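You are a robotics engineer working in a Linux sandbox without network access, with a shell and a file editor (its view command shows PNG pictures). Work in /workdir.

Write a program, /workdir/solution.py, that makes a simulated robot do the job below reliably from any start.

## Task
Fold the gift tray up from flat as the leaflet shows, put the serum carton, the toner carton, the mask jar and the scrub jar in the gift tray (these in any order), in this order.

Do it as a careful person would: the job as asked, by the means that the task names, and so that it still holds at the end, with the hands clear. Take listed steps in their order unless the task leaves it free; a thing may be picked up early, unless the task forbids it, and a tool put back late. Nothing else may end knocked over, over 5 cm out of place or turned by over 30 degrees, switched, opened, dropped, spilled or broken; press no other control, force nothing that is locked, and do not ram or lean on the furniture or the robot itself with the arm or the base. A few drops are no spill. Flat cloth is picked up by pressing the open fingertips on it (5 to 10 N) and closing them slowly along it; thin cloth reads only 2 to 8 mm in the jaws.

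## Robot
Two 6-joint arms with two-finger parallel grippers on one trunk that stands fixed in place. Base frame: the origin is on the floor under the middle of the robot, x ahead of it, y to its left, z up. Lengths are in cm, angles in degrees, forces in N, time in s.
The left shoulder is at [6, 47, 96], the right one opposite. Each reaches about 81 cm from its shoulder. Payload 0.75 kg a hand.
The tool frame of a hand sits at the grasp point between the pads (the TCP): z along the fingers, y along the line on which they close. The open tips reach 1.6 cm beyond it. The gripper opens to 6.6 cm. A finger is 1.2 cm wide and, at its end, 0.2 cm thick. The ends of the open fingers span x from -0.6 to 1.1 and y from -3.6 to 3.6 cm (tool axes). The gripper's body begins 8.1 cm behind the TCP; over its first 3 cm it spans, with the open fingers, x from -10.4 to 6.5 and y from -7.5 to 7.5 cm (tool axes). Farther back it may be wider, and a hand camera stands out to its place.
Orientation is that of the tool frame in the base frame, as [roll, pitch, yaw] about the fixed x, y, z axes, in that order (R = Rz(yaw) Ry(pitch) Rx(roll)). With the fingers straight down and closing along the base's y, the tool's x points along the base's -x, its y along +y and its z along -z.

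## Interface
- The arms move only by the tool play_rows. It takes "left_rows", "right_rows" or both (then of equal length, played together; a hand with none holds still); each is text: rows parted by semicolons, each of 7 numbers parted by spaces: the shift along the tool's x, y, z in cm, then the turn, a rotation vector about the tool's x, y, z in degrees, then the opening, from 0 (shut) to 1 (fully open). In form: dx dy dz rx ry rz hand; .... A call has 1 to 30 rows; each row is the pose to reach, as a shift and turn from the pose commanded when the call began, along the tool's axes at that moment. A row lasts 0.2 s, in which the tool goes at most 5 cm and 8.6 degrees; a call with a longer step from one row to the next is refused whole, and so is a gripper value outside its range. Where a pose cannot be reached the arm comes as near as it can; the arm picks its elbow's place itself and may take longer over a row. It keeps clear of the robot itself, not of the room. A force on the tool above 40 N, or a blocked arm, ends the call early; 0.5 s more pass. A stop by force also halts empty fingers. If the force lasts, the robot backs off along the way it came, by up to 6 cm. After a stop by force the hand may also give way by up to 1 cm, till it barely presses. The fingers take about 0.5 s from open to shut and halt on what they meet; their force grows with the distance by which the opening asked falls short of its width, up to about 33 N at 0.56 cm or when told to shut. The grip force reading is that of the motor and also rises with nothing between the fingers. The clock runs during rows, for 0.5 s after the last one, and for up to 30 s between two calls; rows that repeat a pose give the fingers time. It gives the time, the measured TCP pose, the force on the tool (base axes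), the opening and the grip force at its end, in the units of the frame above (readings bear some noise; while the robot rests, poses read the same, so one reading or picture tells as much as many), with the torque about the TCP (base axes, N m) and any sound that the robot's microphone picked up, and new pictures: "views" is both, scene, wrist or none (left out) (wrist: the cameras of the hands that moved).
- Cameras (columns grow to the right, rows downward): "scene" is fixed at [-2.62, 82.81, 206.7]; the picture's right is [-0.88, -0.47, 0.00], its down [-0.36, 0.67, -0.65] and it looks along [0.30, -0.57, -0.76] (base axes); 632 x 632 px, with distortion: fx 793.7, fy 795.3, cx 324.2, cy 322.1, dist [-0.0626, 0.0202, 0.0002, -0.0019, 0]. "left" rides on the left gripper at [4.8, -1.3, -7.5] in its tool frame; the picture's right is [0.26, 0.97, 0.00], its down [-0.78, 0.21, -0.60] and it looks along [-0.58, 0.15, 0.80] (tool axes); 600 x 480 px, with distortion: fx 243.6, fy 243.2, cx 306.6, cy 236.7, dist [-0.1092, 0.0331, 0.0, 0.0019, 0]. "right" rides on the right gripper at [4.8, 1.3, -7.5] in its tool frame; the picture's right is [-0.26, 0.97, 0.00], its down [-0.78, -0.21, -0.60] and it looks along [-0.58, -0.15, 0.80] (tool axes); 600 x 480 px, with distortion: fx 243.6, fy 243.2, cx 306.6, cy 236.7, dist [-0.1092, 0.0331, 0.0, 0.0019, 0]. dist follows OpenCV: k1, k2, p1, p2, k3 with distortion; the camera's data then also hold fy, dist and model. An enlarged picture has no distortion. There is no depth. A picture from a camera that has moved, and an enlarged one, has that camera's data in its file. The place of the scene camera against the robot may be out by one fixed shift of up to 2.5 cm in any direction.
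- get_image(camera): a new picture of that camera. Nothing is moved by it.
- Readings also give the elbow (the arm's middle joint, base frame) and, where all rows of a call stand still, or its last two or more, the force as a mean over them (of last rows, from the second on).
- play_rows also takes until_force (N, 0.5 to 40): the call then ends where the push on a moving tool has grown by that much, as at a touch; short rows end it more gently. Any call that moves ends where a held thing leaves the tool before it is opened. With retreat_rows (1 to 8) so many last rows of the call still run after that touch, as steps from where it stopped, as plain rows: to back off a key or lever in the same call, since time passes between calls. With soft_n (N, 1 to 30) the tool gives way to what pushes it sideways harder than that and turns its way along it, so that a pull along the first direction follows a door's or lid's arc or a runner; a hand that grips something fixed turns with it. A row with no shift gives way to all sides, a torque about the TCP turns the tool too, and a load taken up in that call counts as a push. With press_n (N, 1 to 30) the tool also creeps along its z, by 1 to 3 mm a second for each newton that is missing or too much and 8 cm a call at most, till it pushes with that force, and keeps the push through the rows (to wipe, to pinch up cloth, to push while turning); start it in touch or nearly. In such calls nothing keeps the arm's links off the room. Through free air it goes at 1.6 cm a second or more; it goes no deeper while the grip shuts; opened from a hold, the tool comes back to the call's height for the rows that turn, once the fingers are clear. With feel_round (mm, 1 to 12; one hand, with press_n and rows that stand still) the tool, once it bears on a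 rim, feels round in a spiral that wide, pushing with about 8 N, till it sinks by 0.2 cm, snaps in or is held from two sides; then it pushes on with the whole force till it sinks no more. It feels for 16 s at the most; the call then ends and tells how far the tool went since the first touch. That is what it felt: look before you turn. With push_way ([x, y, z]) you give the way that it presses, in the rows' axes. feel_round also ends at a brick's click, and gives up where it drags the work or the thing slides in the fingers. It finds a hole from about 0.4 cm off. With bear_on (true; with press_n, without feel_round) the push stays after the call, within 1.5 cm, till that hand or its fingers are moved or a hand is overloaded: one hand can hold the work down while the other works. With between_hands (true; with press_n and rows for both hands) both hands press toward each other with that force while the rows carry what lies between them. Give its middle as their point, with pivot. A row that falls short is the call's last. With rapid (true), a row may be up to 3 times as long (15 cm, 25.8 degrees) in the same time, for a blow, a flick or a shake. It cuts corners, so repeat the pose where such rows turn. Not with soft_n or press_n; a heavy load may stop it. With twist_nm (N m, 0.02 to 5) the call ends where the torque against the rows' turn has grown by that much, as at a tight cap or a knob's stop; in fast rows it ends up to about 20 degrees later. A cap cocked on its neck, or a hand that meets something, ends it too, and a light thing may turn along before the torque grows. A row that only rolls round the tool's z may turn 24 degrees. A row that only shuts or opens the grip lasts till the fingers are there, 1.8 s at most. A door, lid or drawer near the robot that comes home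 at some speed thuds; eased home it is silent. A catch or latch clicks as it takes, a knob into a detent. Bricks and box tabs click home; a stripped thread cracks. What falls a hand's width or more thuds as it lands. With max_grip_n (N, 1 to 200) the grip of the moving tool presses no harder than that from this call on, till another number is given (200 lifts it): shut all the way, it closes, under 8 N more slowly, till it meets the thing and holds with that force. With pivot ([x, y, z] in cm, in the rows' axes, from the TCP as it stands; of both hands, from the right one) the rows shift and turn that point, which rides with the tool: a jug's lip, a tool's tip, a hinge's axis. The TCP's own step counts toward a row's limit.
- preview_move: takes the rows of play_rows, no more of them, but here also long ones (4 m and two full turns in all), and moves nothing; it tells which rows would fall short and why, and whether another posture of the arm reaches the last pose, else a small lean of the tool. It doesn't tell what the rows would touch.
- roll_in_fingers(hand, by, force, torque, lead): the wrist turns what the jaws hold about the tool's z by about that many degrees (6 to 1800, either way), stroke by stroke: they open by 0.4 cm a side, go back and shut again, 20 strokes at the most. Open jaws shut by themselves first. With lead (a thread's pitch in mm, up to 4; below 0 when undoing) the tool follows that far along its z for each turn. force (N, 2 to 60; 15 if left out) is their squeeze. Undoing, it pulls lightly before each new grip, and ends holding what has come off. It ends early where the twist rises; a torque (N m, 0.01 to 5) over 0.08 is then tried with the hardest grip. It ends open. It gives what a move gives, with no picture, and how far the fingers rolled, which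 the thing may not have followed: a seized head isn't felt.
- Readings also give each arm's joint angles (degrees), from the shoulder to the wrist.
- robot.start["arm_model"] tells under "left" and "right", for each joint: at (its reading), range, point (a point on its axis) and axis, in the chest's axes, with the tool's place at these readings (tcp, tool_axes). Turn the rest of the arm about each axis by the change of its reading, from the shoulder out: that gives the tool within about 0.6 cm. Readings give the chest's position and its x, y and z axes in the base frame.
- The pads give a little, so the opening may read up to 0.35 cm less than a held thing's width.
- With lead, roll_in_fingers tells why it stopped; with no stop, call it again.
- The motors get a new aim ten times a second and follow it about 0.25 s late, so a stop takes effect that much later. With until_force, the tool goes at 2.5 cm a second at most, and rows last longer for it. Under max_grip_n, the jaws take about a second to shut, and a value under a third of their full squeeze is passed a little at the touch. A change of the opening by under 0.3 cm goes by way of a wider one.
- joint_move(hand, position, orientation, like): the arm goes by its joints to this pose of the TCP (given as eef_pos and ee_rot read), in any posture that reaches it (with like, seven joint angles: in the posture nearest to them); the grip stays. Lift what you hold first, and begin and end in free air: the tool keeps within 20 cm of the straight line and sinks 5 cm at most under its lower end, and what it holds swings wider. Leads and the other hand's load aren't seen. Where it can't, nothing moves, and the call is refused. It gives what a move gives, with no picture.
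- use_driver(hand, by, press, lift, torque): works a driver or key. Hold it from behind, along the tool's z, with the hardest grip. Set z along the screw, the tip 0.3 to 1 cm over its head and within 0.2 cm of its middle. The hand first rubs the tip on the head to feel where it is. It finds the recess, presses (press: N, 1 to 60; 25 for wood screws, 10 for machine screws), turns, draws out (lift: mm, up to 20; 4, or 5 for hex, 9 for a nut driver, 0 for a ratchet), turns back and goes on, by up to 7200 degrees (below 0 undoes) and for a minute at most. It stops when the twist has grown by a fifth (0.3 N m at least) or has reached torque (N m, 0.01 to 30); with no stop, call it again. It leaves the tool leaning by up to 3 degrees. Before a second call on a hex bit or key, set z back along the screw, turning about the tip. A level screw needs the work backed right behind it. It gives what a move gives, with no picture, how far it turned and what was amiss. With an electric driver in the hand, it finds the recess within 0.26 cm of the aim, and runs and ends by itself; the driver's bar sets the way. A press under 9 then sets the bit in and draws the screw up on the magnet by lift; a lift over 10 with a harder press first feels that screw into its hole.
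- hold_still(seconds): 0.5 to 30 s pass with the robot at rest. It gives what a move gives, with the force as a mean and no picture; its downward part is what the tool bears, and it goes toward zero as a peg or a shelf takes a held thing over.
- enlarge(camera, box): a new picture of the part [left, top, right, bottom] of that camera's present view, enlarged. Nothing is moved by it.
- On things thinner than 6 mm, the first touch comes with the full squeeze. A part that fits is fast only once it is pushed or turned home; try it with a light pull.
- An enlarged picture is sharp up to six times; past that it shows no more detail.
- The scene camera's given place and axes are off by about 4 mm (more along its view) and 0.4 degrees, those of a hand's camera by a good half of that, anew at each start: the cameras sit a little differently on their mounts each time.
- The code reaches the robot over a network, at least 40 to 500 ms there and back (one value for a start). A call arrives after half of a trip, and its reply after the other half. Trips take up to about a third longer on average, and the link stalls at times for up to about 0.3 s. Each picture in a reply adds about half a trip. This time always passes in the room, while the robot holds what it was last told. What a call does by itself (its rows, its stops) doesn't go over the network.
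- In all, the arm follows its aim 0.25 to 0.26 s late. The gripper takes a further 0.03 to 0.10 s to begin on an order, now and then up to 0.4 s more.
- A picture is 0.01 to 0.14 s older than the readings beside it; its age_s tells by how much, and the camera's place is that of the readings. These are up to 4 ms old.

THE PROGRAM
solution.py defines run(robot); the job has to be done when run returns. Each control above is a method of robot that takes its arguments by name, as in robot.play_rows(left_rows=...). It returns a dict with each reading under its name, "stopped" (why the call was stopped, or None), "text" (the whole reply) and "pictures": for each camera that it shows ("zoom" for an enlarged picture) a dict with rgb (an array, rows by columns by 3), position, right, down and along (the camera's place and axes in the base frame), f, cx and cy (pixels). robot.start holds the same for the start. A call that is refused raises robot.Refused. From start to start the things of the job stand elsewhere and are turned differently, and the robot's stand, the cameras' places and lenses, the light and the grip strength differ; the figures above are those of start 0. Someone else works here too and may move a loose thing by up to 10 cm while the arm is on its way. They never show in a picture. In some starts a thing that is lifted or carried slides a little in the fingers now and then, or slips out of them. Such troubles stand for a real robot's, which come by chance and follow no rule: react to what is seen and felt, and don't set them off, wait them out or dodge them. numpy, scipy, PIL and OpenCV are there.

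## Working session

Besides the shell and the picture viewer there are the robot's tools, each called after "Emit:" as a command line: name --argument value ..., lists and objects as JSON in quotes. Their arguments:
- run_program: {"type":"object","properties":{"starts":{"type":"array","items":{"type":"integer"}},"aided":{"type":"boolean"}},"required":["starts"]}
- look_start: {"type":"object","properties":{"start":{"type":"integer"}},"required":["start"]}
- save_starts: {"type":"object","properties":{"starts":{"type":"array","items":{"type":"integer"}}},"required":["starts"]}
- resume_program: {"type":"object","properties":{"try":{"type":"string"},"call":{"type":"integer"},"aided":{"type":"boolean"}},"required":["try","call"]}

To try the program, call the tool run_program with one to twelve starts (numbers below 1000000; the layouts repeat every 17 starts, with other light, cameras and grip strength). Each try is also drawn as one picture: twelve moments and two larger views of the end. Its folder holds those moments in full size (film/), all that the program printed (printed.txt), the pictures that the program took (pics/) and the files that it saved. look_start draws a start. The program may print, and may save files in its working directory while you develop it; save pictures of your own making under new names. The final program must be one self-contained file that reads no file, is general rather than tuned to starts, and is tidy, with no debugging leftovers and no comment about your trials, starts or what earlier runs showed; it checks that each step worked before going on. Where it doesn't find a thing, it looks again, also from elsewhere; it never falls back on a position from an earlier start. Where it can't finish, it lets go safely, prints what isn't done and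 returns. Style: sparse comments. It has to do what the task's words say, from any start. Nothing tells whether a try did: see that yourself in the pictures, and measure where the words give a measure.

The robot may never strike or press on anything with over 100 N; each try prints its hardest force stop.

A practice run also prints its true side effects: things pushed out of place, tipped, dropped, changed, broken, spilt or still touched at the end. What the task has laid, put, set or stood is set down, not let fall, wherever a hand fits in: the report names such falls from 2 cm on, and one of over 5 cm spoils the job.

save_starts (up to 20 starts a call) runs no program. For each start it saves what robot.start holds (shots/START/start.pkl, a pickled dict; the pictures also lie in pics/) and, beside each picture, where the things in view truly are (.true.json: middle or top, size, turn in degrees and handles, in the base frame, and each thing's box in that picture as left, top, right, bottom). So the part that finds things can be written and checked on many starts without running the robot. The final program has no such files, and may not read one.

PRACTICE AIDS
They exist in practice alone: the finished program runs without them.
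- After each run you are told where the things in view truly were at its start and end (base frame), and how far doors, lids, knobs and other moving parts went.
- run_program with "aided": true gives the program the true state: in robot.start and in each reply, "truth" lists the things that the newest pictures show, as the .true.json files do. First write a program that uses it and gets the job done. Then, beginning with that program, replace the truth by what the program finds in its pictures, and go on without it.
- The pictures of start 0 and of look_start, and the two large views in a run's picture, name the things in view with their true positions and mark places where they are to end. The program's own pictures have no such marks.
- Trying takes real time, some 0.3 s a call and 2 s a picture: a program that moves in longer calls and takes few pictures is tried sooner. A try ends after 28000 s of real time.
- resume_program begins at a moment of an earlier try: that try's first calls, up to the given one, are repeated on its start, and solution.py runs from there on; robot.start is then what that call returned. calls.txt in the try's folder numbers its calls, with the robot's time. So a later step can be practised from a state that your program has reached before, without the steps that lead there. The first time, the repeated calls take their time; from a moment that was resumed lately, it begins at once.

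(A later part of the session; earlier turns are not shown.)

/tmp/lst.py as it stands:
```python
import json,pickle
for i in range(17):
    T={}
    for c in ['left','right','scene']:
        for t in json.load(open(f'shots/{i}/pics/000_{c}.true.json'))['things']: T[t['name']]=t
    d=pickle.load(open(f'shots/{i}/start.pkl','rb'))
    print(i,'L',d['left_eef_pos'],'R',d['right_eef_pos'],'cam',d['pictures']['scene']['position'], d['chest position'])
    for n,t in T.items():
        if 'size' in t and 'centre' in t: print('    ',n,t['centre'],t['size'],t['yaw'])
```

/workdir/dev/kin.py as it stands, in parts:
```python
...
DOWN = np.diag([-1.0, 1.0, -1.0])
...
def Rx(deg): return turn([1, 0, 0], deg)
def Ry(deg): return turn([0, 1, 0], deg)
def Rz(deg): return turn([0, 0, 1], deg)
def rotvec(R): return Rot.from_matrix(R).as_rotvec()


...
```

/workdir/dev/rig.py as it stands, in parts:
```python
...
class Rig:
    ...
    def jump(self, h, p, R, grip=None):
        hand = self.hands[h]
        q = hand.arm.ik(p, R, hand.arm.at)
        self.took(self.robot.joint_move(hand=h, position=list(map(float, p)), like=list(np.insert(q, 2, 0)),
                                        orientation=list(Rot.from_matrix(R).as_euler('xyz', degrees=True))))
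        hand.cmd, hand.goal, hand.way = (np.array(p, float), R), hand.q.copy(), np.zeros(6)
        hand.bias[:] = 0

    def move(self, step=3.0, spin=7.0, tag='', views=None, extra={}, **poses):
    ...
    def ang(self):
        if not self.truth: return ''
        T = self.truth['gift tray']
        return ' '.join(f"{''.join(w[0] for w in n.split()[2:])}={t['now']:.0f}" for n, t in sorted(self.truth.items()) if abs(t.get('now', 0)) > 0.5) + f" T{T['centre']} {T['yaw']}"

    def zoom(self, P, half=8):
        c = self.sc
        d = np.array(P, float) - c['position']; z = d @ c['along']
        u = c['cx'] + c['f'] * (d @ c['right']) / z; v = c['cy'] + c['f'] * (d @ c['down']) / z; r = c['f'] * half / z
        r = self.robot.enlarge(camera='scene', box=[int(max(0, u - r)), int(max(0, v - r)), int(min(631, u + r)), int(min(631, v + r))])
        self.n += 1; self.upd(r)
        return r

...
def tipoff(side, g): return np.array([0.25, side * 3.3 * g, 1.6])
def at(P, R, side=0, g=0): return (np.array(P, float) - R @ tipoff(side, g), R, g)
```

View /tmp/m.png

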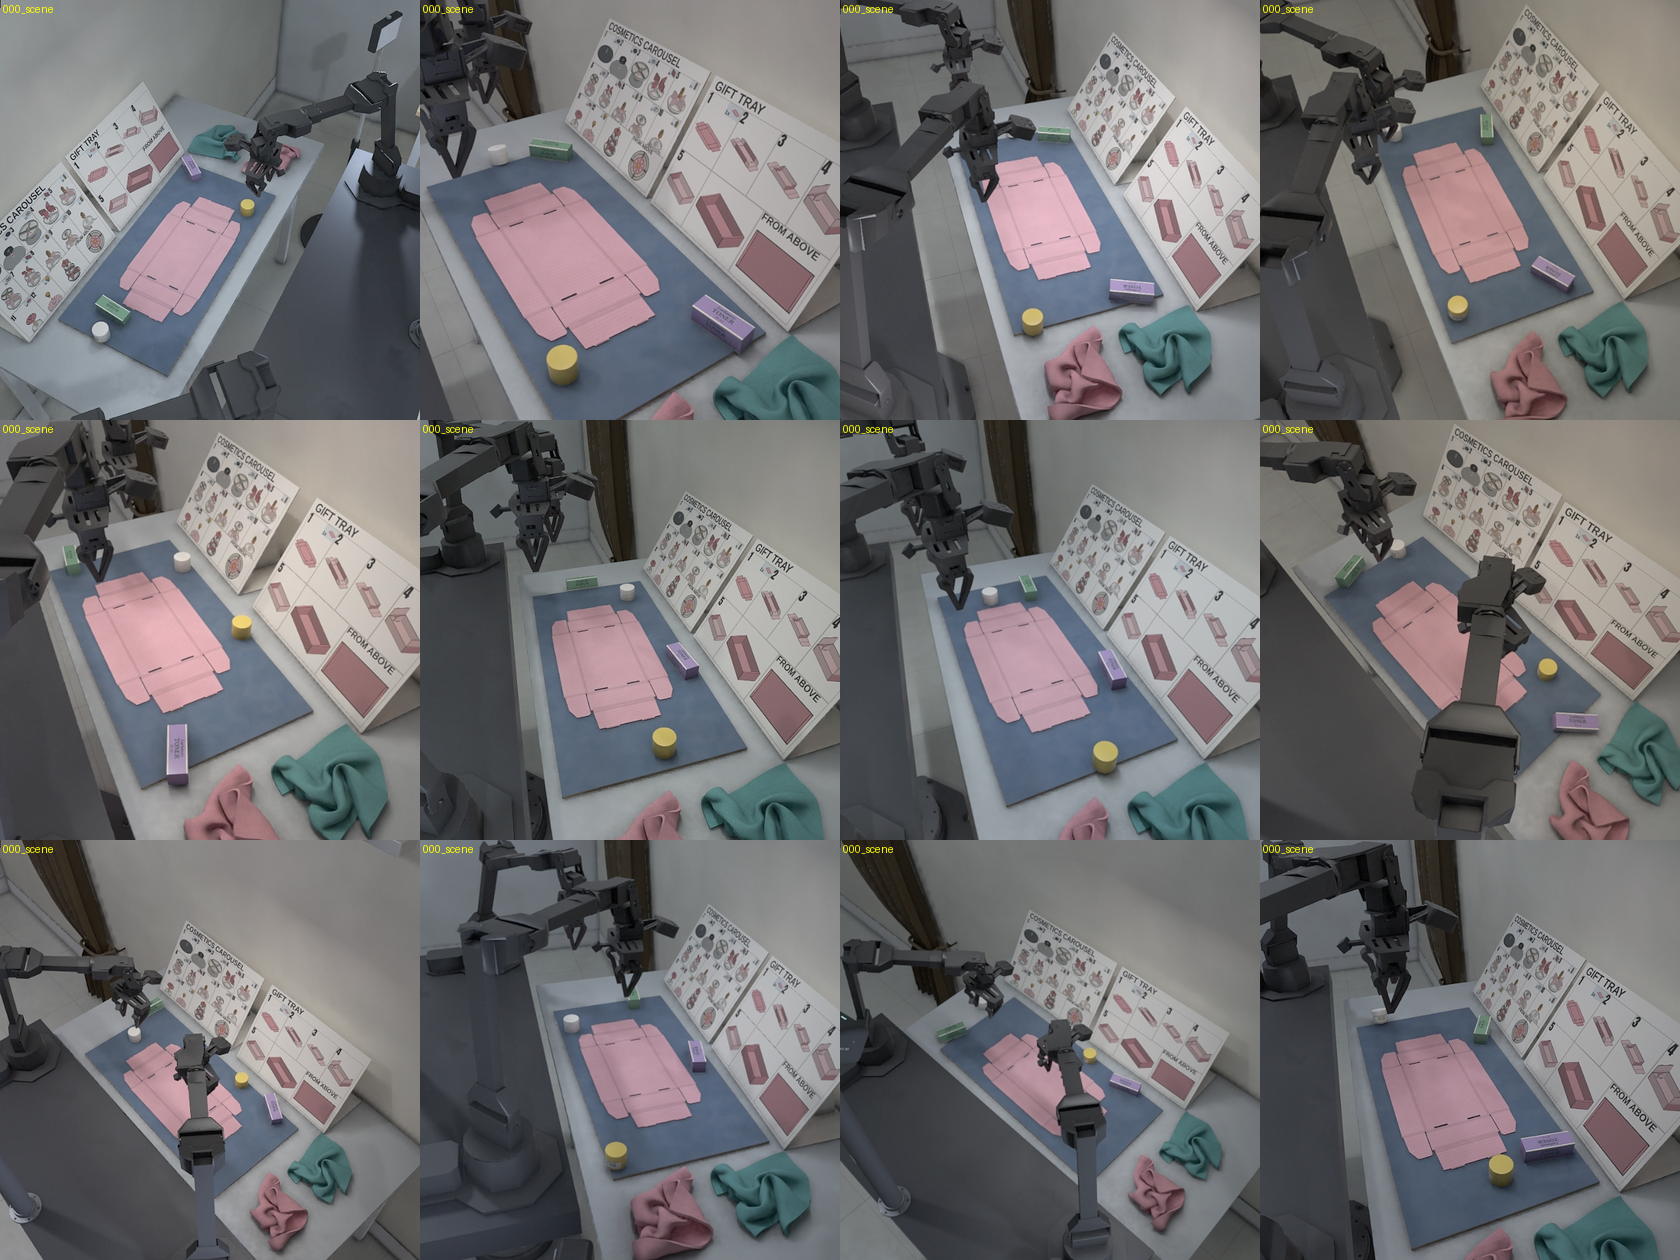

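```bash
cd /workdir; python /tmp/lst.py | cut -c1-220; cat > dev/e6.py <<'EOF'
def run(robot):
    g=Rig(robot)
    def frame():
        T=g.truth['gift tray']; return np.array([*T['centre'][:2],74.8]),Rz(T['yaw']+90)
    c,Y=frame()
    W=lambda u,v,z: c+Y@np.array([u,v,z])
    RR=Y@Rx(20)@Ry(-15)@Rz(90)@DOWN; RL=Y@Rx(-20)@Ry(-15)@Rz(-90)@DOWN
    g.jump('left',W(8,24,14),RL); g.jump('right',W(8,-24,14),RR)
    def both(u,z,**k): g.move(left=[at(W(u,21,z),RL)],right=[at(W(u,-21,z),RR)],**k)
    both(8.2,2); both(8.2,0,step=0.6,tag='down'); both(-1.0,0,step=1,tag='pull'); both(0,5)
    c,Y=frame()
    RB=Y@Rx(-15)@Ry(-40)@Rz(-90)@DOWN
    B=lambda u,z,R=RB: at(W(u,9,z),R,0,0)
    RH=Y@Rx(35)@Rz(90)@DOWN
    g.move(right=[at(W(0,-12,6),RH),at(W(0,-8,2),RH)],left=[at(W(0,18,8),RL),B(-13.5,3)]); g.move(left=[B(-13.5,-0.9)],step=0.6,tag='low')
    g.move(left=[B(-11,-0.9)],step=0.5,tag='under')
    for z in (0.3,1,1.5):
        g.move(left=[B(-11,z)],step=0.5,tag='up'); print(g.truth['gift tray front wall'])
    g.zoom(W(-8,0,1),16)
    g.move(left=[B(-11,0.3)],step=0.5,tag='up')
    g.move(right=[at(W(0,-8,-0.3),RH)],step=0.6,tag='press')
    for a in (30,45,60,75,90,105,120,135,150,165):
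        b=np.radians(a)
        h=min(2.8,4*np.sin(b))
        g.move(left=[B(-7.15-h/np.tan(b)-0.3,h)],step=1); s=g.ang()
        if a%45==0: g.zoom(W(-8,0,1),16)
        g.move(left=[B(-11.0,0.3)],step=1); print(a,s,'|',g.ang())
    robot.hold_still(seconds=10); g.move(left=[B(-11.3,0.6)],tag='later')
    robot.hold_still(seconds=30); g.move(left=[B(-11.3,0.6)],tag='later')
EOF
./mk dev/kin.py dev/rig.py dev/e6.py
```

```text
0 L [31.56, 72.73, 103.97] R [33.05, -12.33, 102.39] cam [ -2.62  82.81 206.7 ] [0.01, 0.0, 95.99]
     gift tray [51.9, 1.5, 74.9] [25.1, 14.3, 0.3] -90.0
     serum carton [58.6, 28.6, 76.5] [10.0, 3.5, 3.5] 174.0
     toner carton [66.9, -30.9, 76.5] [10.0, 3.5, 3.5] 141.0
     mask jar [57.6, 35.8, 76.8] [4.5, 4.5, 4.0] 168.0
     scrub jar [41.6, -23.2, 76.8] [4.5, 4.5, 4.0] 66.0
     blue work board [53.9, 1.5, 74.4] [72.0, 36.0, 0.8] -90.0
1 L [42.19, 28.69, 99.21] R [28.01, -6.93, 107.08] cam [ 16.54 -67.17 140.47] [-0.01, 0.01, 95.98]
     gift tray [45.1, 3.4, 74.9] [25.1, 14.3, 0.3] -89.0
     serum carton [58.5, 36.5, 76.5] [10.0, 3.5, 3.5] -46.0
     toner carton [59.5, -27.9, 76.5] [10.0, 3.5, 3.5] -76.0
     mask jar [46.7, 41.1, 76.4] [4.5, 4.5, 4.0] -160.0
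     scrub jar [34.1, -22.1, 76.8] [4.5, 4.5, 4.0] 171.0
     blue work board [47.1, 3.5, 74.4] [72.0, 36.0, 0.8] -89.0
2 L [35.55, 22.06, 104.88] R [32.75, -13.07, 103.55] cam [ 21.61 -91.88 170.4 ] [-0.01, -0.0, 96.01]
     gift tray [50.0, 5.8, 74.9] [25.1, 14.3, 0.3] -90.0
     serum carton [64.5, 36.3, 76.5] [10.0, 3.5, 3.5] -25.0
     toner carton [62.3, -28.4, 76.5] [10.0, 3.5, 3.5] 155.0
     mask jar [52.9, 42.6, 76.6] [4.5, 4.5, 4.0] 169.0
     scrub jar [38.5, -29.7, 76.8] [4.5, 4.5, 4.0] 110.0
     blue work board [52.0, 5.8, 74.4] [72.0, 36.0, 0.8] -90.0
3 L [34.31, 8.21, 98.2] R [26.45, -11.63, 107.35] cam [ 19.05 -86.74 184.12] [0.02, 0.02, 95.99]
     gift tray [50.0, -3.4, 74.9] [25.1, 14.3, 0.3] -91.0
     serum carton [67.0, 19.8, 76.5] [10.0, 3.5, 3.5] 68.0
     toner carton [61.5, -32.8, 76.5] [10.0, 3.5, 3.5] 122.0
     mask jar [41.1, 29.2, 76.8] [4.5, 4.5, 4.0] 154.0
     scrub jar [37.4, -32.6, 76.8] [4.5, 4.5, 4.0] -24.0
     blue work board [52.0, -3.4, 74.4] [72.0, 36.0, 0.8] -91.0
4 L [42.17, 27.06, 99.3] R [28.14, -6.28, 104.61] cam [ 19.16 -67.67 144.78] [-0.01, 0.0, 95.99]
     gift tray [39.2, 6.1, 74.9] [25.1, 14.3, 0.3] -88.0
     serum carton [29.0, 41.6, 76.5] [10.0, 3.5, 3.5] 84.0
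     toner carton [32.0, -27.8, 76.5] [10.0, 3.5, 3.5] -112.0
     mask jar [55.9, 26.7, 76.8] [4.5, 4.5, 4.0] 121.0
     scrub jar [57.7, -3.8, 76.8] [4.5, 4.5, 4.0] -161.0
     blue work board [41.2, 6.2, 74.4] [72.0, 36.0, 0.8] -88.0
5 L [32.21, 14.53, 102.09] R [26.56, -11.43, 107.26] cam [ 23.63 -77.11 135.66] [0.0, 0.0, 96.01]
     gift tray [39.6, -3.1, 74.9] [25.1, 14.3, 0.3] -91.0
     serum carton [40.7, 34.6, 76.2] [10.0, 3.5, 3.5] -3.0
     toner carton [56.2, -12.9, 76.5] [10.0, 3.5, 3.5] -84.0
     mask jar [52.8, 22.7, 76.8] [4.5, 4.5, 4.0] 162.0
     scrub jar [43.4, -34.9, 76.8] [4.5, 4.5, 4.0] 140.0
     blue work board [41.6, -3.2, 74.4] [72.0, 36.0, 0.8] -91.0
6 L [27.64, 8.62, 108.01] R [31.1, -16.82, 104.37] cam [ 25.38 -74.78 137.7 ] [0.01, 0.02, 96.01]
     gift tray [46.1, -2.9, 74.9] [25.1, 14.3, 0.3] -88.0
     serum carton [55.9, 25.2, 76.5] [10.0, 3.5, 3.5] -95.0
     toner carton [63.0, -16.7, 76.5] [10.0, 3.5, 3.5] -97.0
     mask jar [43.8, 24.1, 76.8] [4.5, 4.5, 4.0] -99.0
     scrub jar [50.7, -37.8, 76.8] [4.5, 4.5, 4.0] 113.0
     blue work board [48.1, -2.8, 74.4] [72.0, 36.0, 0.8] -88.0
7 L [32.94, 12.83, 103.89] R [37.54, -18.11, 98.95] cam [ 12.25 -46.79 164.15] [0.01, -0.01, 96.02]
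     gift tray [38.6, -2.1, 74.9] [25.1, 14.3, 0.3] -90.0
     serum carton [33.0, 35.6, 76.3] [10.0, 3.5, 3.5] 27.0
     toner carton [47.7, -38.5, 76.5] [10.0, 3.5, 3.5] -43.0
     mask jar [48.2, 32.8, 76.8] [4.5, 4.5, 4.0] -82.0
     scrub jar [52.5, -24.9, 76.8] [4.5, 4.5, 4.0] -165.0
     blue work board [40.6, -2.1, 74.4] [72.0, 36.0, 0.8] -90.0
8 L [34.77, 23.24, 101.62] R [34.0, -9.27, 100.39] cam [-17.85 -75.69 222.2 ] [-0.01, 0.01, 96.01]
     gift tray [39.5, 7.0, 74.9] [25.1, 14.3, 0.3] -90.0
     serum carton [54.2, 44.7, 76.2] [10.0, 3.5, 3.5] 179.0
     toner carton [57.5, -18.8, 76.5] [10.0, 3.5, 3.5] -120.0
     mask jar [41.7, 36.9, 76.8] [4.5, 4.5, 4.0] 107.0
     scrub jar [57.3, -3.8, 76.8] [4.5, 4.5, 4.0] 95.0
9 L [28.52, 4.96, 105.64] R [35.4, -22.19, 105.38] cam [  10.92 -115.68  153.7 ] [-0.0, -0.0, 96.0]
     gift tray [40.9, -10.8, 74.9] [25.1, 14.3, 0.3] -88.0
     serum carton [49.4, 23.9, 76.5] [10.0, 3.5, 3.5] 82.0
     toner carton [57.3, -13.1, 76.5] [10.0, 3.5, 3.5] 77.0
     mask jar [27.7, 11.8, 76.8] [4.5, 4.5, 4.0] 101.0
     scrub jar [28.0, -43.3, 76.8] [4.5, 4.5, 4.0] -46.0
     blue work board [42.9, -10.7, 74.4] [72.0, 36.0, 0.8] -88.0
10 L [35.21, 22.54, 99.86] R [33.93, -9.54, 97.34] cam [-29.84 -69.06 222.88] [0.0, 0.01, 95.99]
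     gift tray [39.9, 2.4, 74.9] [25.1, 14.3, 0.3] -91.0
     serum carton [32.2, 40.6, 76.3] [10.0, 3.5, 3.5] -22.0
     toner carton [57.2, -19.3, 76.5] [10.0, 3.5, 3.5] 108.0
     mask jar [49.6, 43.4, 76.0] [4.5, 4.5, 4.0] 176.0
     scrub jar [57.8, -2.9, 76.8] [4.5, 4.5, 4.0] -123.0
11 L [34.06, 9.34, 99.57] R [30.26, -18.32, 107.61] cam [ 23.33 -76.59 135.72] [0.03, -0.01, 96.0]
     gift tray [40.8, -5.7, 74.9] [25.1, 14.3, 0.3] -88.0
     serum carton [58.0, 13.9, 76.5] [10.0, 3.5, 3.5] 62.0
     toner carton [55.6, -31.4, 76.5] [10.0, 3.5, 3.5] 173.0
     mask jar [30.9, 31.0, 76.5] [4.5, 4.5, 4.0] 8.0
     scrub jar [44.8, -34.0, 76.8] [4.5, 4.5, 4.0] -128.0
     blue work board [42.8, -5.7, 74.4] [72.0, 36.0, 0.8] -88.0
12 L [45.43, 27.62, 97.91] R [33.06, -12.29, 102.55] cam [ 21.21 -62.69 149.65] [-0.01, -0.01, 95.99]
     gift tray [39.4, 7.7, 74.9] [25.1, 14.3, 0.3] -89.0
     serum carton [57.1, 38.0, 76.5] [10.0, 3.5, 3.5] -114.0
     toner carton [53.9, -24.5, 76.5] [10.0, 3.5, 3.5] -171.0
     mask jar [54.9, 24.8, 76.8] [4.5, 4.5, 4.0] -25.0
     scrub jar [31.9, -29.3, 76.6] [4.5, 4.5, 4.0] 155.0
13 L [26.88, 10.84, 106.63] R [26.96, -10.38, 106.72] cam [ 15.21  57.92 162.2 ] [-0.01, 0.01, 96.01]
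     gift tray [39.0, -5.0, 74.9] [25.1, 14.3, 0.3] -89.0
     serum carton [43.3, 32.0, 76.4] [10.0, 3.5, 3.5] -35.0
     toner carton [57.4, -1.2, 76.5] [10.0, 3.5, 3.5] 132.0
     mask jar [30.1, 36.4, 76.0] [4.5, 4.5, 4.0] -174.0
     scrub jar [31.5, -32.0, 76.8] [4.5, 4.5, 4.0] -93.0
     blue work board [41.0, -5.0, 74.4] [72.0, 36.0, 0.8] -89.0
14 L [34.01, 9.56, 101.78] R [35.86, -21.32, 97.36] cam [ 13.7  -52.98 162.76] [-0.01, -0.02, 96.01]
     gift tray [45.8, -4.2, 74.9] [25.1, 14.3, 0.3] -88.0
     serum carton [60.1, 27.7, 76.5] [10.0, 3.5, 3.5] 41.0
     toner carton [61.4, -34.0, 76.5] [10.0, 3.5, 3.5] 122.0
     mask jar [48.1, 26.3, 76.8] [4.5, 4.5, 4.0] 167.0
     scrub jar [35.3, -34.9, 76.8] [4.5, 4.5, 4.0] -84.0
     blue work board [47.8, -4.1, 74.4] [72.0, 36.0, 0.8] -88.0
15 L [36.13, 20.94, 103.58] R [39.45, -13.22, 97.26] cam [ 27.37 -14.08 177.03] [0.01, 0.01, 96.0]
     gift tray [46.1, 6.9, 74.9] [25.1, 14.3, 0.3] -91.0
     serum carton [48.4, 44.5, 76.4] [10.0, 3.5, 3.5] -94.0
     toner carton [49.9, -23.4, 76.5] [10.0, 3.5, 3.5] 117.0
     mask jar [63.6, 28.7, 76.8] [4.5, 4.5, 4.0] -133.0
     scrub jar [62.2, -13.6, 76.8] [4.5, 4.5, 4.0] -41.0
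16 L [33.72, 10.57, 97.45] R [31.76, -15.43, 101.37] cam [ 26.08 -10.82 181.94] [-0.0, -0.03, 96.0]
     gift tray [43.8, -9.3, 74.9] [25.1, 14.3, 0.3] -89.0
     serum carton [41.3, 32.9, 75.7] [10.0, 3.5, 3.5] -177.0
     toner carton [60.9, -30.5, 76.5] [10.0, 3.5, 3.5] -88.0
     mask jar [31.8, 21.2, 76.8] [4.5, 4.5, 4.0] 28.0
     scrub jar [61.0, -40.9, 76.8] [4.5, 4.5, 4.0] 49.0
     blue work board [45.8, -9.3, 74.4] [72.0, 36.0, 0.8] -89.0
```

Emit:
run_program --starts '[2]' --aided true

```text
start 2: the program crashed; ended at 17 s after 10 calls; force stops 0; side effects: none; picture: runs/020_start2/film.png
truly, at the start (base frame, cm): gift tray middle [50.0, 5.8, 74.9], turned -90.0 degrees; serum carton middle [64.5, 36.3, 76.5], turned -25.0 degrees; gift tray inside top [50.4, 5.8, 75.1], turned -90.0 degrees; toner carton middle [62.3, -28.4, 76.5], turned 155.0 degrees; mask jar middle [52.9, 42.6, 76.6], turned 169.0 degrees; scrub jar middle [38.5, -29.7, 76.8], turned 110.0 degrees; gift tray right front ear middle [40.4, -9.6, 74.9], turned to 0.0 degrees (shut 90.0, open 0.0); gift tray left front ear middle [40.4, 21.2, 74.9], turned to 0.0 degrees (shut 90.0, open 0.0); gift tray left outer wall middle [50.0, 20.9, 74.9], turned to 0.0 degrees (shut 90.0, open 0.0); gift tray left wall top middle [50.0, 23.8, 74.9], turned to -0.0 degrees (shut 90.0, open 0.0); gift tray right wall top middle [50.0, -12.2, 74.9], turned to -0.0 degrees (shut 90.0, open 0.0); gift tray right inner wall middle [50.0, -15.1, 74.9], turned to -0.0 degrees (shut 90.0, open 0.0); gift tray left inner wall middle [50.0, 26.7, 74.9], turned to -0.0 degrees (shut 90.0, open 0.0); gift tray right outer wall middle [50.0, -9.4, 74.9], turned to 0.0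 degrees (shut 90.0, open 0.0); gift tray front wall middle [40.3, 5.8, 74.9], turned to -0.0 degrees (shut 90.0, open 0.0); blue work board middle [52.0, 5.8, 74.4], turned -90.0 degrees
truly, at the end (base frame, cm): gift tray middle [42.3, 5.8, 74.9], turned -90.0 degrees; serum carton middle [64.5, 36.3, 76.5], turned -25.0 degrees; gift tray inside top [42.7, 5.8, 75.1], turned -90.0 degrees; toner carton middle [62.3, -28.4, 76.5], turned 155.0 degrees; mask jar middle [52.9, 42.6, 76.6], turned 169.0 degrees; scrub jar middle [38.5, -29.7, 76.8], turned 110.0 degrees; gift tray right outer wall middle [42.4, -9.3, 75.0], turned to 0.0 degrees (shut 90.0, open 0.0); gift tray left front ear middle [32.6, 21.2, 75.0], turned to 0.1 degrees (shut 90.0, open 0.0); gift tray right wall top middle [42.4, -12.2, 75.0], turned to -0.0 degrees (shut 90.0, open 0.0); gift tray front wall middle [32.6, 5.8, 74.9], turned to -0.0 degrees (shut 90.0, open 0.0); gift tray right front ear middle [32.8, -9.7, 75.0], turned to 0.0 degrees (shut 90.0, open 0.0); gift tray right inner wall middle [42.5, -15.0, 75.0], turned to -0.0 degrees (shut 90.0, open 0.0); gift tray right back ear middle [52.0, -9.5, 75.0], turned to 0.0 degrees (shut 90.0, open 0.0); gift tray back wall middle [52.0, 5.9, 75.0], turned to 0.0 degrees (shut 90.0, open 0.0); blue work board middle [52.0, 5.8, 74.4], turned -90.0 degrees; gift tray left outer wall middle [42.2, 21.0, 75.0], turned to 0.0 degrees (shut 90.0, open 0.0)
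truly, parts that move: gift tray right front ear turns from 90 (shut) to 0 (open) degrees: 0 at the start, 0 to 0 on the way, 0 at the end; gift tray left front ear turns from 90 (shut) to 0 (open) degrees: 0 at the start, 0 to 0.1 on the way, 0.1 at the end; gift tray left outer wall turns from 90 (shut) to 0 (open) degrees: 0 at the start, 0 to 0 on the way, 0 at the end; gift tray left wall top turns from 90 (shut) to 0 (open) degrees: -0 at the start, -0.1 to -0 on the way, -0 at the end; gift tray right wall top turns from 90 (shut) to 0 (open) degrees: -0 at the start, -0 to -0 on the way, -0 at the end; gift tray right inner wall turns from 90 (shut) to 0 (open) degrees: -0 at the start, -0 to -0 on the way, -0 at the end; gift tray left inner wall turns from 90 (shut) to 0 (open) degrees: -0 at the start, -0 to 0.1 on the way, 0.1 at the end; gift tray right outer wall turns from 90 (shut) to 0 (open) degrees: 0 at the start, 0 to 0 on the way, 0 at the end
[4] down l p[57.79 27.02 76.75] e[ 0.01 -0.08  0.41] F[-11.2   3.5   8.8] q5=34  T[50.0, 5.8, 74.9] -90.0
[4] down r p[ 57.9  -15.62  76.77] e[ 0.12 -0.12  0.43] F[-9.  -6.4  8.6] q5=37  T[50.0, 5.8, 74.9] -90.0
[5] pull l p[49.16 27.22 76.71] e[0.57 0.13 0.37] F[ 7.  -1.2 -1.6] q5=21  T[42.5, 5.8, 74.9] -89.0
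[5] pull r p[ 49.27 -15.72  76.89] e[ 0.68 -0.23  0.55] F[ 6.6  2.3 -1. ] q5=23  T[42.5, 5.8, 74.9] -89.0
STOP None ["left hand out of reach, approached as far as the arm can: row 9 (row 9: the arm would meet the robot's body; short by 2.3 cm and 3.0 degrees)", "left joints allow a turn about the tool's z of: [0.0, 0.0]", "right joints allow a turn about the tool's z of: [250.0, -90.0]"]
STOP None ["left hand out of reach, approached as far as the arm can: row 1 (row 1: the arm would meet the robot's body; short by 0.8 cm and 0.0 degrees)", "left joints allow a turn about the tool's z of: [0.0, 0.0]"]
[8] low l p[30.34 16.48 80.24] e[ 0.01  0.02 -0.01] F[2.7 3.4 7.4] q5=28  T[42.3, 5.8, 74.9] -90.0
STOP None ["left hand out of reach, approached as far as the arm can: row 1 (row 1: the arm would meet the robot's body; short by 0.7 cm and 0.0 degrees)", "left joints allow a turn about the tool's z of: [0.0, 0.0]"]
[9] under l p[30.34 16.47 80.18] e[0.02 0.01 0.03] F[2.9 3.7 8.1] q5=28  T[42.3, 5.8, 74.9] -90.0
STOP None ["left hand out of reach, approached as far as the arm can: row 1 (row 1: the arm would meet the robot's body; short by 0.7 cm and 0.0 degrees)", "left joints allow a turn about the tool's z of: [0.0, 0.0]"]
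Traceback (most recent call last):
  File "solution.py", line 208, in run
    g.move(left=[B(-11,z)],step=0.5,tag='up'); print(g.truth['gift tray front wall'])
    ~~~~~~^^^^^^^^^^^^^^^^^^^^^^^^^^^^^^^^^^^
  File "solution.py", line 159, in move
    if self.stops > 3: raise RuntimeError('stops')
                       ^^^^^^^^^^^^^^^^^^^^^^^^^^^
RuntimeError: stops
```

```bash
cd /workdir; cat > dev/e7.py <<'EOF'
import re
def run(robot):
    g=Rig(robot)
    H=g.hands['left']
    g.jump('right',np.array([35,-45,100.]),DOWN)
    def probe(R,pts):
        p0,R0=H.cmd
        rows=';'.join(' '.join('%.3f'%x for x in [*(R0.T@(np.array(p)-p0)),*np.degrees(rotvec(R0.T@R)),0]) for p in pts)
        return robot.preview_move(left_rows=rows)['text']
    first=True
    for name,R in [('v90',Rz(-90)@DOWN),('t20',Ry(-20)@Rz(-90)@DOWN),('t40',Ry(-40)@Rz(-90)@DOWN),('v0',DOWN),('t30x',Ry(-30)@DOWN),('s45',Rx(-45)@Rz(-90)@DOWN)]:
        g.jump('left',np.array([42,16,96.]),R)
        for z in (76.5,82,88):
            pts=[(42,16,z)]+[(x,16,z) for x in np.arange(40,11,-1.0)]
            t=probe(R,pts)
            if first: print(t); first=False
            m=re.search(r'rows? (\d+)',t)
            print(name,z,pts[int(m.group(1))-1] if m else None, 'body' in t)
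EOF
./mk dev/kin.py dev/rig.py dev/e7.py
python - <<'EOF'
import json
for s in (0,9,5):
    print(json.load(open(f'shots/{s}/pics/000_scene.json')))
EOF
./mont 632 2 shots/0/pics/000_scene.png shots/9/pics/000_scene.png
```

```text
{'position': [-2.62, 82.81, 206.7], 'right': [-0.8835, -0.4684, 0.0], 'down': [-0.3567, 0.6728, -0.6481], 'along': [0.3036, -0.5726, -0.7615], 'f': 793.7, 'cx': 324.2, 'cy': 322.1, 'fy': 795.3, 'dist': [-0.0626, 0.0202, 0.0002, -0.0019, 0], 'model': 'radial', 'age_s': 0.06}
{'position': [10.92, -115.68, 153.7], 'right': [0.9652, -0.2616, 0.0], 'down': [-0.1475, -0.5444, -0.8258], 'along': [0.216, 0.797, -0.564], 'f': 762.1, 'cx': 324.2, 'cy': 322.1, 'fy': 763.6, 'dist': [-0.0626, 0.0202, 0.0002, -0.0019, 0], 'model': 'radial', 'age_s': 0.054}
{'position': [23.63, -77.11, 135.66], 'right': [0.954, -0.2999, 0.0], 'down': [-0.1747, -0.5559, -0.8127], 'along': [0.2437, 0.7753, -0.5827], 'f': 579.7, 'cx': 324.2, 'cy': 322.1, 'fy': 580.9, 'dist': [-0.0626, 0.0202, 0.0002, -0.0019, 0], 'model': 'radial', 'age_s': 0.051}
```

Emit:
run_program --starts '[2]'

```text
start 2: the program ran to its end; ended at 14 s after 25 calls; force stops 0; side effects: none; picture: runs/021_start2/film.png
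truly, at the start (base frame, cm): gift tray middle [50.0, 5.8, 74.9], turned -90.0 degrees; serum carton middle [64.5, 36.3, 76.5], turned -25.0 degrees; gift tray inside top [50.4, 5.8, 75.1], turned -90.0 degrees; toner carton middle [62.3, -28.4, 76.5], turned 155.0 degrees; mask jar middle [52.9, 42.6, 76.6], turned 169.0 degrees; scrub jar middle [38.5, -29.7, 76.8], turned 110.0 degrees; gift tray right front ear middle [40.4, -9.6, 74.9], turned to 0.0 degrees (shut 90.0, open 0.0); gift tray left front ear middle [40.4, 21.2, 74.9], turned to 0.0 degrees (shut 90.0, open 0.0); gift tray left outer wall middle [50.0, 20.9, 74.9], turned to 0.0 degrees (shut 90.0, open 0.0); gift tray left wall top middle [50.0, 23.8, 74.9], turned to -0.0 degrees (shut 90.0, open 0.0); gift tray right wall top middle [50.0, -12.2, 74.9], turned to -0.0 degrees (shut 90.0, open 0.0); gift tray right inner wall middle [50.0, -15.1, 74.9], turned to -0.0 degrees (shut 90.0, open 0.0); gift tray left inner wall middle [50.0, 26.7, 74.9], turned to -0.0 degrees (shut 90.0, open 0.0); gift tray right outer wall middle [50.0, -9.4, 74.9], turned to 0.0 degrees (shut 90.0, open 0.0); gift tray front wall middle [40.3, 5.8, 74.9], turned to -0.0 degrees (shut 90.0, open 0.0); blue work board middle [52.0, 5.8, 74.4], turned -90.0 degrees
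truly, at the end (base frame, cm): gift tray middle [50.0, 5.8, 74.9], turned -90.0 degrees; serum carton middle [64.5, 36.3, 76.5], turned -25.0 degrees; gift tray inside top [50.4, 5.8, 75.1], turned -90.0 degrees; toner carton middle [62.3, -28.4, 76.5], turned 155.0 degrees; mask jar middle [52.9, 42.6, 76.6], turned 169.0 degrees; scrub jar middle [38.5, -29.7, 76.8], turned 110.0 degrees; gift tray left front ear middle [40.4, 21.2, 74.9], turned to 0.0 degrees (shut 90.0, open 0.0); gift tray front wall middle [40.3, 5.8, 74.9], turned to -0.0 degrees (shut 90.0, open 0.0); gift tray left outer wall middle [50.0, 20.9, 74.9], turned to 0.0 degrees (shut 90.0, open 0.0); gift tray left wall top middle [50.0, 23.8, 74.9], turned to -0.0 degrees (shut 90.0, open 0.0); gift tray left inner wall middle [50.0, 26.7, 74.9], turned to -0.0 degrees (shut 90.0, open 0.0); blue work board middle [52.0, 5.8, 74.4], turned -90.0 degrees; pink face cloth middle [43.7, -44.6, 76.0]; gift tray left back ear middle [59.6, 21.2, 74.9], turned to 0.0 degrees (shut 90.0, open 0.0); gift tray back wall middle [59.7, 5.8, 74.9], turned to -0.0 degrees (shut 90.0, open 0.0); gift tray right front ear middle [40.4, -9.6, 74.9], turned to 0.0 degrees (shut 90.0, open 0.0)
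truly, parts that move: gift tray right front ear turns from 90 (shut) to 0 (open) degrees: 0 at the start, 0 to 0 on the way, 0 at the end; gift tray left front ear turns from 90 (shut) to 0 (open) degrees: 0 at the start, 0 to 0 on the way, 0 at the end; gift tray left outer wall turns from 90 (shut) to 0 (open) degrees: 0 at the start, 0 to 0 on the way, 0 at the end; gift tray left wall top turns from 90 (shut) to 0 (open) degrees: -0 at the start, -0 to -0 on the way, -0 at the end; gift tray right wall top turns from 90 (shut) to 0 (open) degrees: -0 at the start, -0 to -0 on the way, -0 at the end; gift tray right inner wall turns from 90 (shut) to 0 (open) degrees: -0 at the start, -0 to -0 on the way, -0 at the end; gift tray left inner wall turns from 90 (shut) to 0 (open) degrees: -0 at the start, -0 to -0 on the way, -0 at the end; gift tray right outer wall turns from 90 (shut) to 0 (open) degrees: 0 at the start, 0 to 0 on the way, 0 at the end
left hand would fall short: row 19, 20, 21, 22, 23, 24, 25, 26, 27, 28, 29, 30 (row 19: the arm would meet the robot's body; short by 0.9 cm and 0.0 degrees; no clear posture reaches the last pose from here)
v90 76.5 (np.float64(23.0), 16, 76.5) True
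v90 82 (np.float64(22.0), 16, 82) True
v90 88 None False
t20 76.5 (np.float64(28.0), 16, 76.5) True
t20 82 (np.float64(24.0), 16, 82) True
t20 88 None False
t40 76.5 (np.float64(29.0), 16, 76.5) True
t40 82 (np.float64(28.0), 16, 82) True
t40 88 None False
v0 76.5 (np.float64(22.0), 16, 76.5) True
v0 82 (np.float64(18.0), 16, 82) True
v0 88 None False
t30x 76.5 (np.float64(27.0), 16, 76.5) True
t30x 82 (np.float64(20.0), 16, 82) True
t30x 88 None False
s45 76.5 (np.float64(25.0), 16, 76.5) True
s45 82 (np.float64(23.0), 16, 82) True
s45 88 None False
```

View /tmp/m.png

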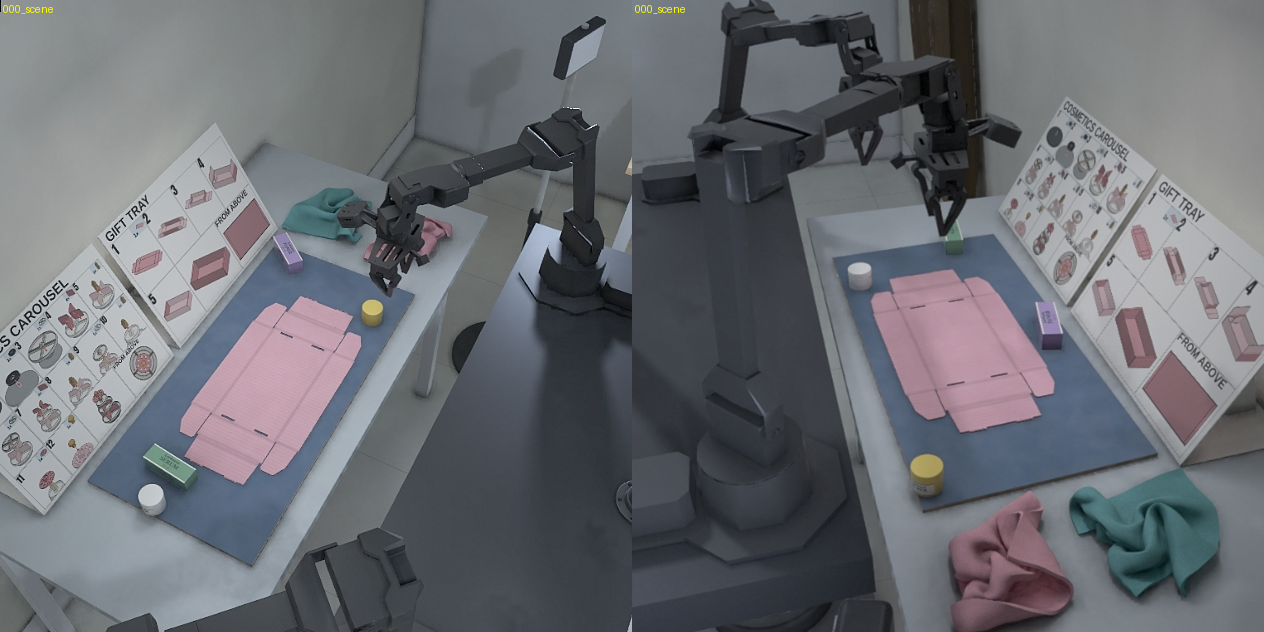

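```bash
cd /workdir; cat > dev/e8.py <<'EOF'
def run(robot):
    g=Rig(robot)
    def frame():
        T=g.truth['gift tray']; return np.array([*T['centre'][:2],74.8]),Rz(T['yaw']+90)
    c,Y=frame()
    W=lambda u,v,z: c+Y@np.array([u,v,z])
    def pose(s,u,v,z,tau,gr=1): return at(W(u,s*v,z),Y@Rx(-s*tau)@DOWN,s,gr)
    def both(pts,**k): g.move(left=[pose(1,*p) for p in pts],right=[pose(-1,*p) for p in pts],**k)
    def rel():
        out=''
        for h,s in (('left',1),('right',-1)):
            H=g.hands[h]; out+=str((Y.T@(H.p+H.R@tipoff(s,H.width/6.6)-c)).round(1))
        print(out,g.ang())
    g.jump('left',W(-9,20,14),Y@DOWN); g.jump('right',W(-9,-20,14),Y@DOWN)
    u=-9.2
    for tau in (10,25):
        both([(u,19.5,2,tau)]); both([(u,19.5,0,tau)],step=0.6); rel()
        both([(u,16.6,0,tau)],step=1); rel()
        for a in (8,16,30,45,60):
            b=np.radians(a)
            both([(u,12.25+4.6*np.cos(b),6.3*np.sin(b)-(0.6*np.sin(b)),tau)],step=0.6); rel()
            if a==30: g.zoom(W(u,-16,1),10)
            if a==16 and g.truth['gift tray right front ear']['now']<3 and g.truth['gift tray left front ear']['now']<3: break
        else:
            for a in (75,90,105,120,135):
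                b=np.radians(a); h=min(3,4.5*np.sin(b))
                both([(u,12.25+h/np.tan(b)+0.3,h,tau)],step=1); rel()
                both([(u,19.5,1,tau)],step=1); rel()
            break
        both([(u,19.5,3,tau)])
        c,Y=frame()
EOF
./mk dev/kin.py dev/rig.py dev/e8.py
```

```text
(no output)
```

Emit:
run_program --starts '[2]' --aided true

```text
start 2: the program ran to its end; ended at 17 s after 14 calls; force stops 0; side effects: none; picture: runs/022_start2/film.png
truly, at the start (base frame, cm): gift tray middle [50.0, 5.8, 74.9], turned -90.0 degrees; serum carton middle [64.5, 36.3, 76.5], turned -25.0 degrees; gift tray inside top [50.4, 5.8, 75.1], turned -90.0 degrees; toner carton middle [62.3, -28.4, 76.5], turned 155.0 degrees; mask jar middle [52.9, 42.6, 76.6], turned 169.0 degrees; scrub jar middle [38.5, -29.7, 76.8], turned 110.0 degrees; gift tray right front ear middle [40.4, -9.6, 74.9], turned to 0.0 degrees (shut 90.0, open 0.0); gift tray left front ear middle [40.4, 21.2, 74.9], turned to 0.0 degrees (shut 90.0, open 0.0); gift tray left outer wall middle [50.0, 20.9, 74.9], turned to 0.0 degrees (shut 90.0, open 0.0); gift tray left wall top middle [50.0, 23.8, 74.9], turned to -0.0 degrees (shut 90.0, open 0.0); gift tray right wall top middle [50.0, -12.2, 74.9], turned to -0.0 degrees (shut 90.0, open 0.0); gift tray right inner wall middle [50.0, -15.1, 74.9], turned to -0.0 degrees (shut 90.0, open 0.0); gift tray left inner wall middle [50.0, 26.7, 74.9], turned to -0.0 degrees (shut 90.0, open 0.0); gift tray right outer wall middle [50.0, -9.4, 74.9], turned to 0.0 degrees (shut 90.0, open 0.0); gift tray front wall middle [40.3, 5.8, 74.9], turned to -0.0 degrees (shut 90.0, open 0.0); blue work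 board middle [52.0, 5.8, 74.4], turned -90.0 degrees
truly, at the end (base frame, cm): gift tray middle [50.0, 5.4, 75.0], turned -91.0 degrees; serum carton middle [64.5, 36.3, 76.5], turned -25.0 degrees; toner carton middle [62.3, -28.4, 76.5], turned 155.0 degrees; mask jar middle [52.9, 42.6, 76.6], turned 169.0 degrees; scrub jar middle [38.5, -29.7, 76.8], turned 110.0 degrees; gift tray left front ear middle [40.6, 20.9, 75.0], turned to -1.2 degrees (shut 90.0, open 0.0); gift tray right front ear middle [40.3, -10.0, 75.0], turned to -1.2 degrees (shut 90.0, open 0.0); gift tray right wall top middle [49.8, -12.7, 75.0], turned to 0.0 degrees (shut 90.0, open 0.0); gift tray left wall top middle [50.2, 23.4, 75.0], turned to -0.0 degrees (shut 90.0, open 0.0); gift tray right outer wall middle [49.9, -9.8, 75.0], turned to -0.0 degrees (shut 90.0, open 0.0); gift tray left outer wall middle [50.1, 20.5, 75.0], turned to -0.0 degrees (shut 90.0, open 0.0); gift tray right inner wall middle [49.8, -15.5, 75.0], turned to 0.0 degrees (shut 90.0, open 0.0); gift tray left inner wall middle [50.2, 26.2, 75.0], turned to 0.0 degrees (shut 90.0, open 0.0); gift tray front wall middle [40.3, 5.4, 75.1], turned to -0.5 degrees (shut 90.0, open 0.0); gift tray right back ear middle [59.4, -10.2, 75.0], turned to 0.0 degrees (shut 90.0, open 0.0); gift tray left back ear middle [59.7, 20.7, 75.0], turned to 0.1 degrees (shut 90.0, open 0.0)
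truly, parts that move: gift tray right front ear turns from 90 (shut) to 0 (open) degrees: 0 at the start, -20.2 to 0.9 on the way, -1.2 at the end; gift tray left front ear turns from 90 (shut) to 0 (open) degrees: 0 at the start, -17.8 to 0.8 on the way, -1.2 at the end; gift tray left outer wall turns from 90 (shut) to 0 (open) degrees: 0 at the start, 0 to 0 on the way, -0 at the end; gift tray left wall top turns from 90 (shut) to 0 (open) degrees: -0 at the start, -0 to -0 on the way, -0 at the end; gift tray right wall top turns from 90 (shut) to 0 (open) degrees: -0 at the start, -0 to -0 on the way, 0 at the end; gift tray right inner wall turns from 90 (shut) to 0 (open) degrees: -0 at the start, -0 to -0 on the way, 0 at the end; gift tray left inner wall turns from 90 (shut) to 0 (open) degrees: -0 at the start, -0 to -0 on the way, 0 at the end; gift tray right outer wall turns from 90 (shut) to 0 (open) degrees: 0 at the start, -0.1 to 0 on the way, -0 at the end
[-9.2 19.4  0.1][ -9.2 -19.5  -0. ]  T[50.0, 5.8, 74.9] -90.0
[-8.9 18.9  0.1][ -8.6 -19.   -0.1] lfe=-4 rfe=-4 T[50.4, 5.6, 75.3] -90.0
[-8.8 19.   0.2][ -8.5 -18.9  -0. ] lfe=-4 rfe=-4 T[50.5, 5.7, 75.3] -90.0
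[-8.7 18.9  1. ][ -8.3 -19.    0.7] lfe=-4 rfe=-4 T[50.6, 5.6, 76.0] -89.0
[-9.1 19.4  0.4][ -9.1 -19.5   0.1] lfe=1 rfe=1 T[50.2, 5.5, 75.0] -90.0
[-8.5 18.8  0.4][ -8.5 -18.4   0.1] lfe=-18 rfe=-18 T[50.9, 5.7, 76.2] -90.0
[-8.5 18.7  0.4][ -8.4 -18.4   0.3] lfe=-17 rfe=-20 T[50.9, 5.6, 76.5] -90.0
[-8.5 18.6  1. ][ -8.4 -18.5   0.8] lfe=-17 rfe=-20 T[50.9, 5.5, 77.1] -90.0
```

```bash
cd /workdir; cat > dev/e9.py <<'EOF'
def run(robot):
    g=Rig(robot)
    def frame():
        T=g.truth['gift tray']; return np.array([*T['centre'][:2],74.8]),Rz(T['yaw']+90)
    c,Y=frame()
    W=lambda u,v,z: c+Y@np.array([u,v,z])
    def pose(u,v,z,tau,gr=1): return at(W(u,-v,z),Y@Rx(tau)@DOWN,-1,gr)
    def mv(pts,**k): g.move(right=[pose(*p) for p in pts],**k)
    def rel(t=''):
        H=g.hands['right']; print(t,(Y.T@(H.p+H.R@tipoff(-1,H.width/6.6)-c)).round(1),g.ang())
    RH=Y@Rx(-35)@Rz(-90)@DOWN
    g.jump('left',W(-8,14,14),RH); g.jump('right',W(-9,-20,14),Y@DOWN)
    def hold(u,v):
        g.move(left=[at(W(u,v,2.5),RH)]); g.move(left=[at(W(u,v,-0.7),RH)],step=0.6,tag='hold')
    hold(-9,6)
    u=-9.2
    for top in (20,40,60):
        mv([(u,19.7,2,8)]); mv([(u,19.7,0,8)],step=0.6)
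        mv([(u,16.9,0,8)],step=1); rel('push')
        mv([(u,12.25+4.9*np.cos(b),6.3*np.sin(b),8) for b in np.radians(np.arange(5,top+1,5))],step=1); rel(top)
        mv([(u,20.5,6.3*np.sin(np.radians(top))*0.6,8)],step=1); rel('free')
        if g.truth['gift tray right front ear']['now']>12: break
    if g.truth['gift tray right front ear']['now']>8:
        for a in (60,75,90,105,120,135):
            b=np.radians(a); h=min(3,4.5*np.sin(b))
            mv([(u,19.5,0.3,30),(u,17,0.5,30),(u,12.25+h/np.tan(b)+0.3,h,30)],step=1); rel(a)
            mv([(u,19.5,1,30)],step=1); rel()
    mv([(u,22,9,8)]); g.move(left=[at(W(-9,6,2.5),RH)])
    c,Y=frame()
    hold(0,4)
    for top in (15,30,50):
        mv([(0,24.5,3,8)]); mv([(0,24.5,0,8)],step=0.6)
        mv([(0,21.7,0,8)],step=1); rel('push')
        mv([(0,12.6+9.5*np.cos(b),10.7*np.sin(b),8) for b in np.radians(np.arange(3,top+1,3))],step=1); rel(top)
        mv([(0,25.5,10*np.sin(np.radians(top))*0.6,8)],step=1); rel('free')
EOF
./mk dev/kin.py dev/rig.py dev/e9.py
```

```text
(no output)
```

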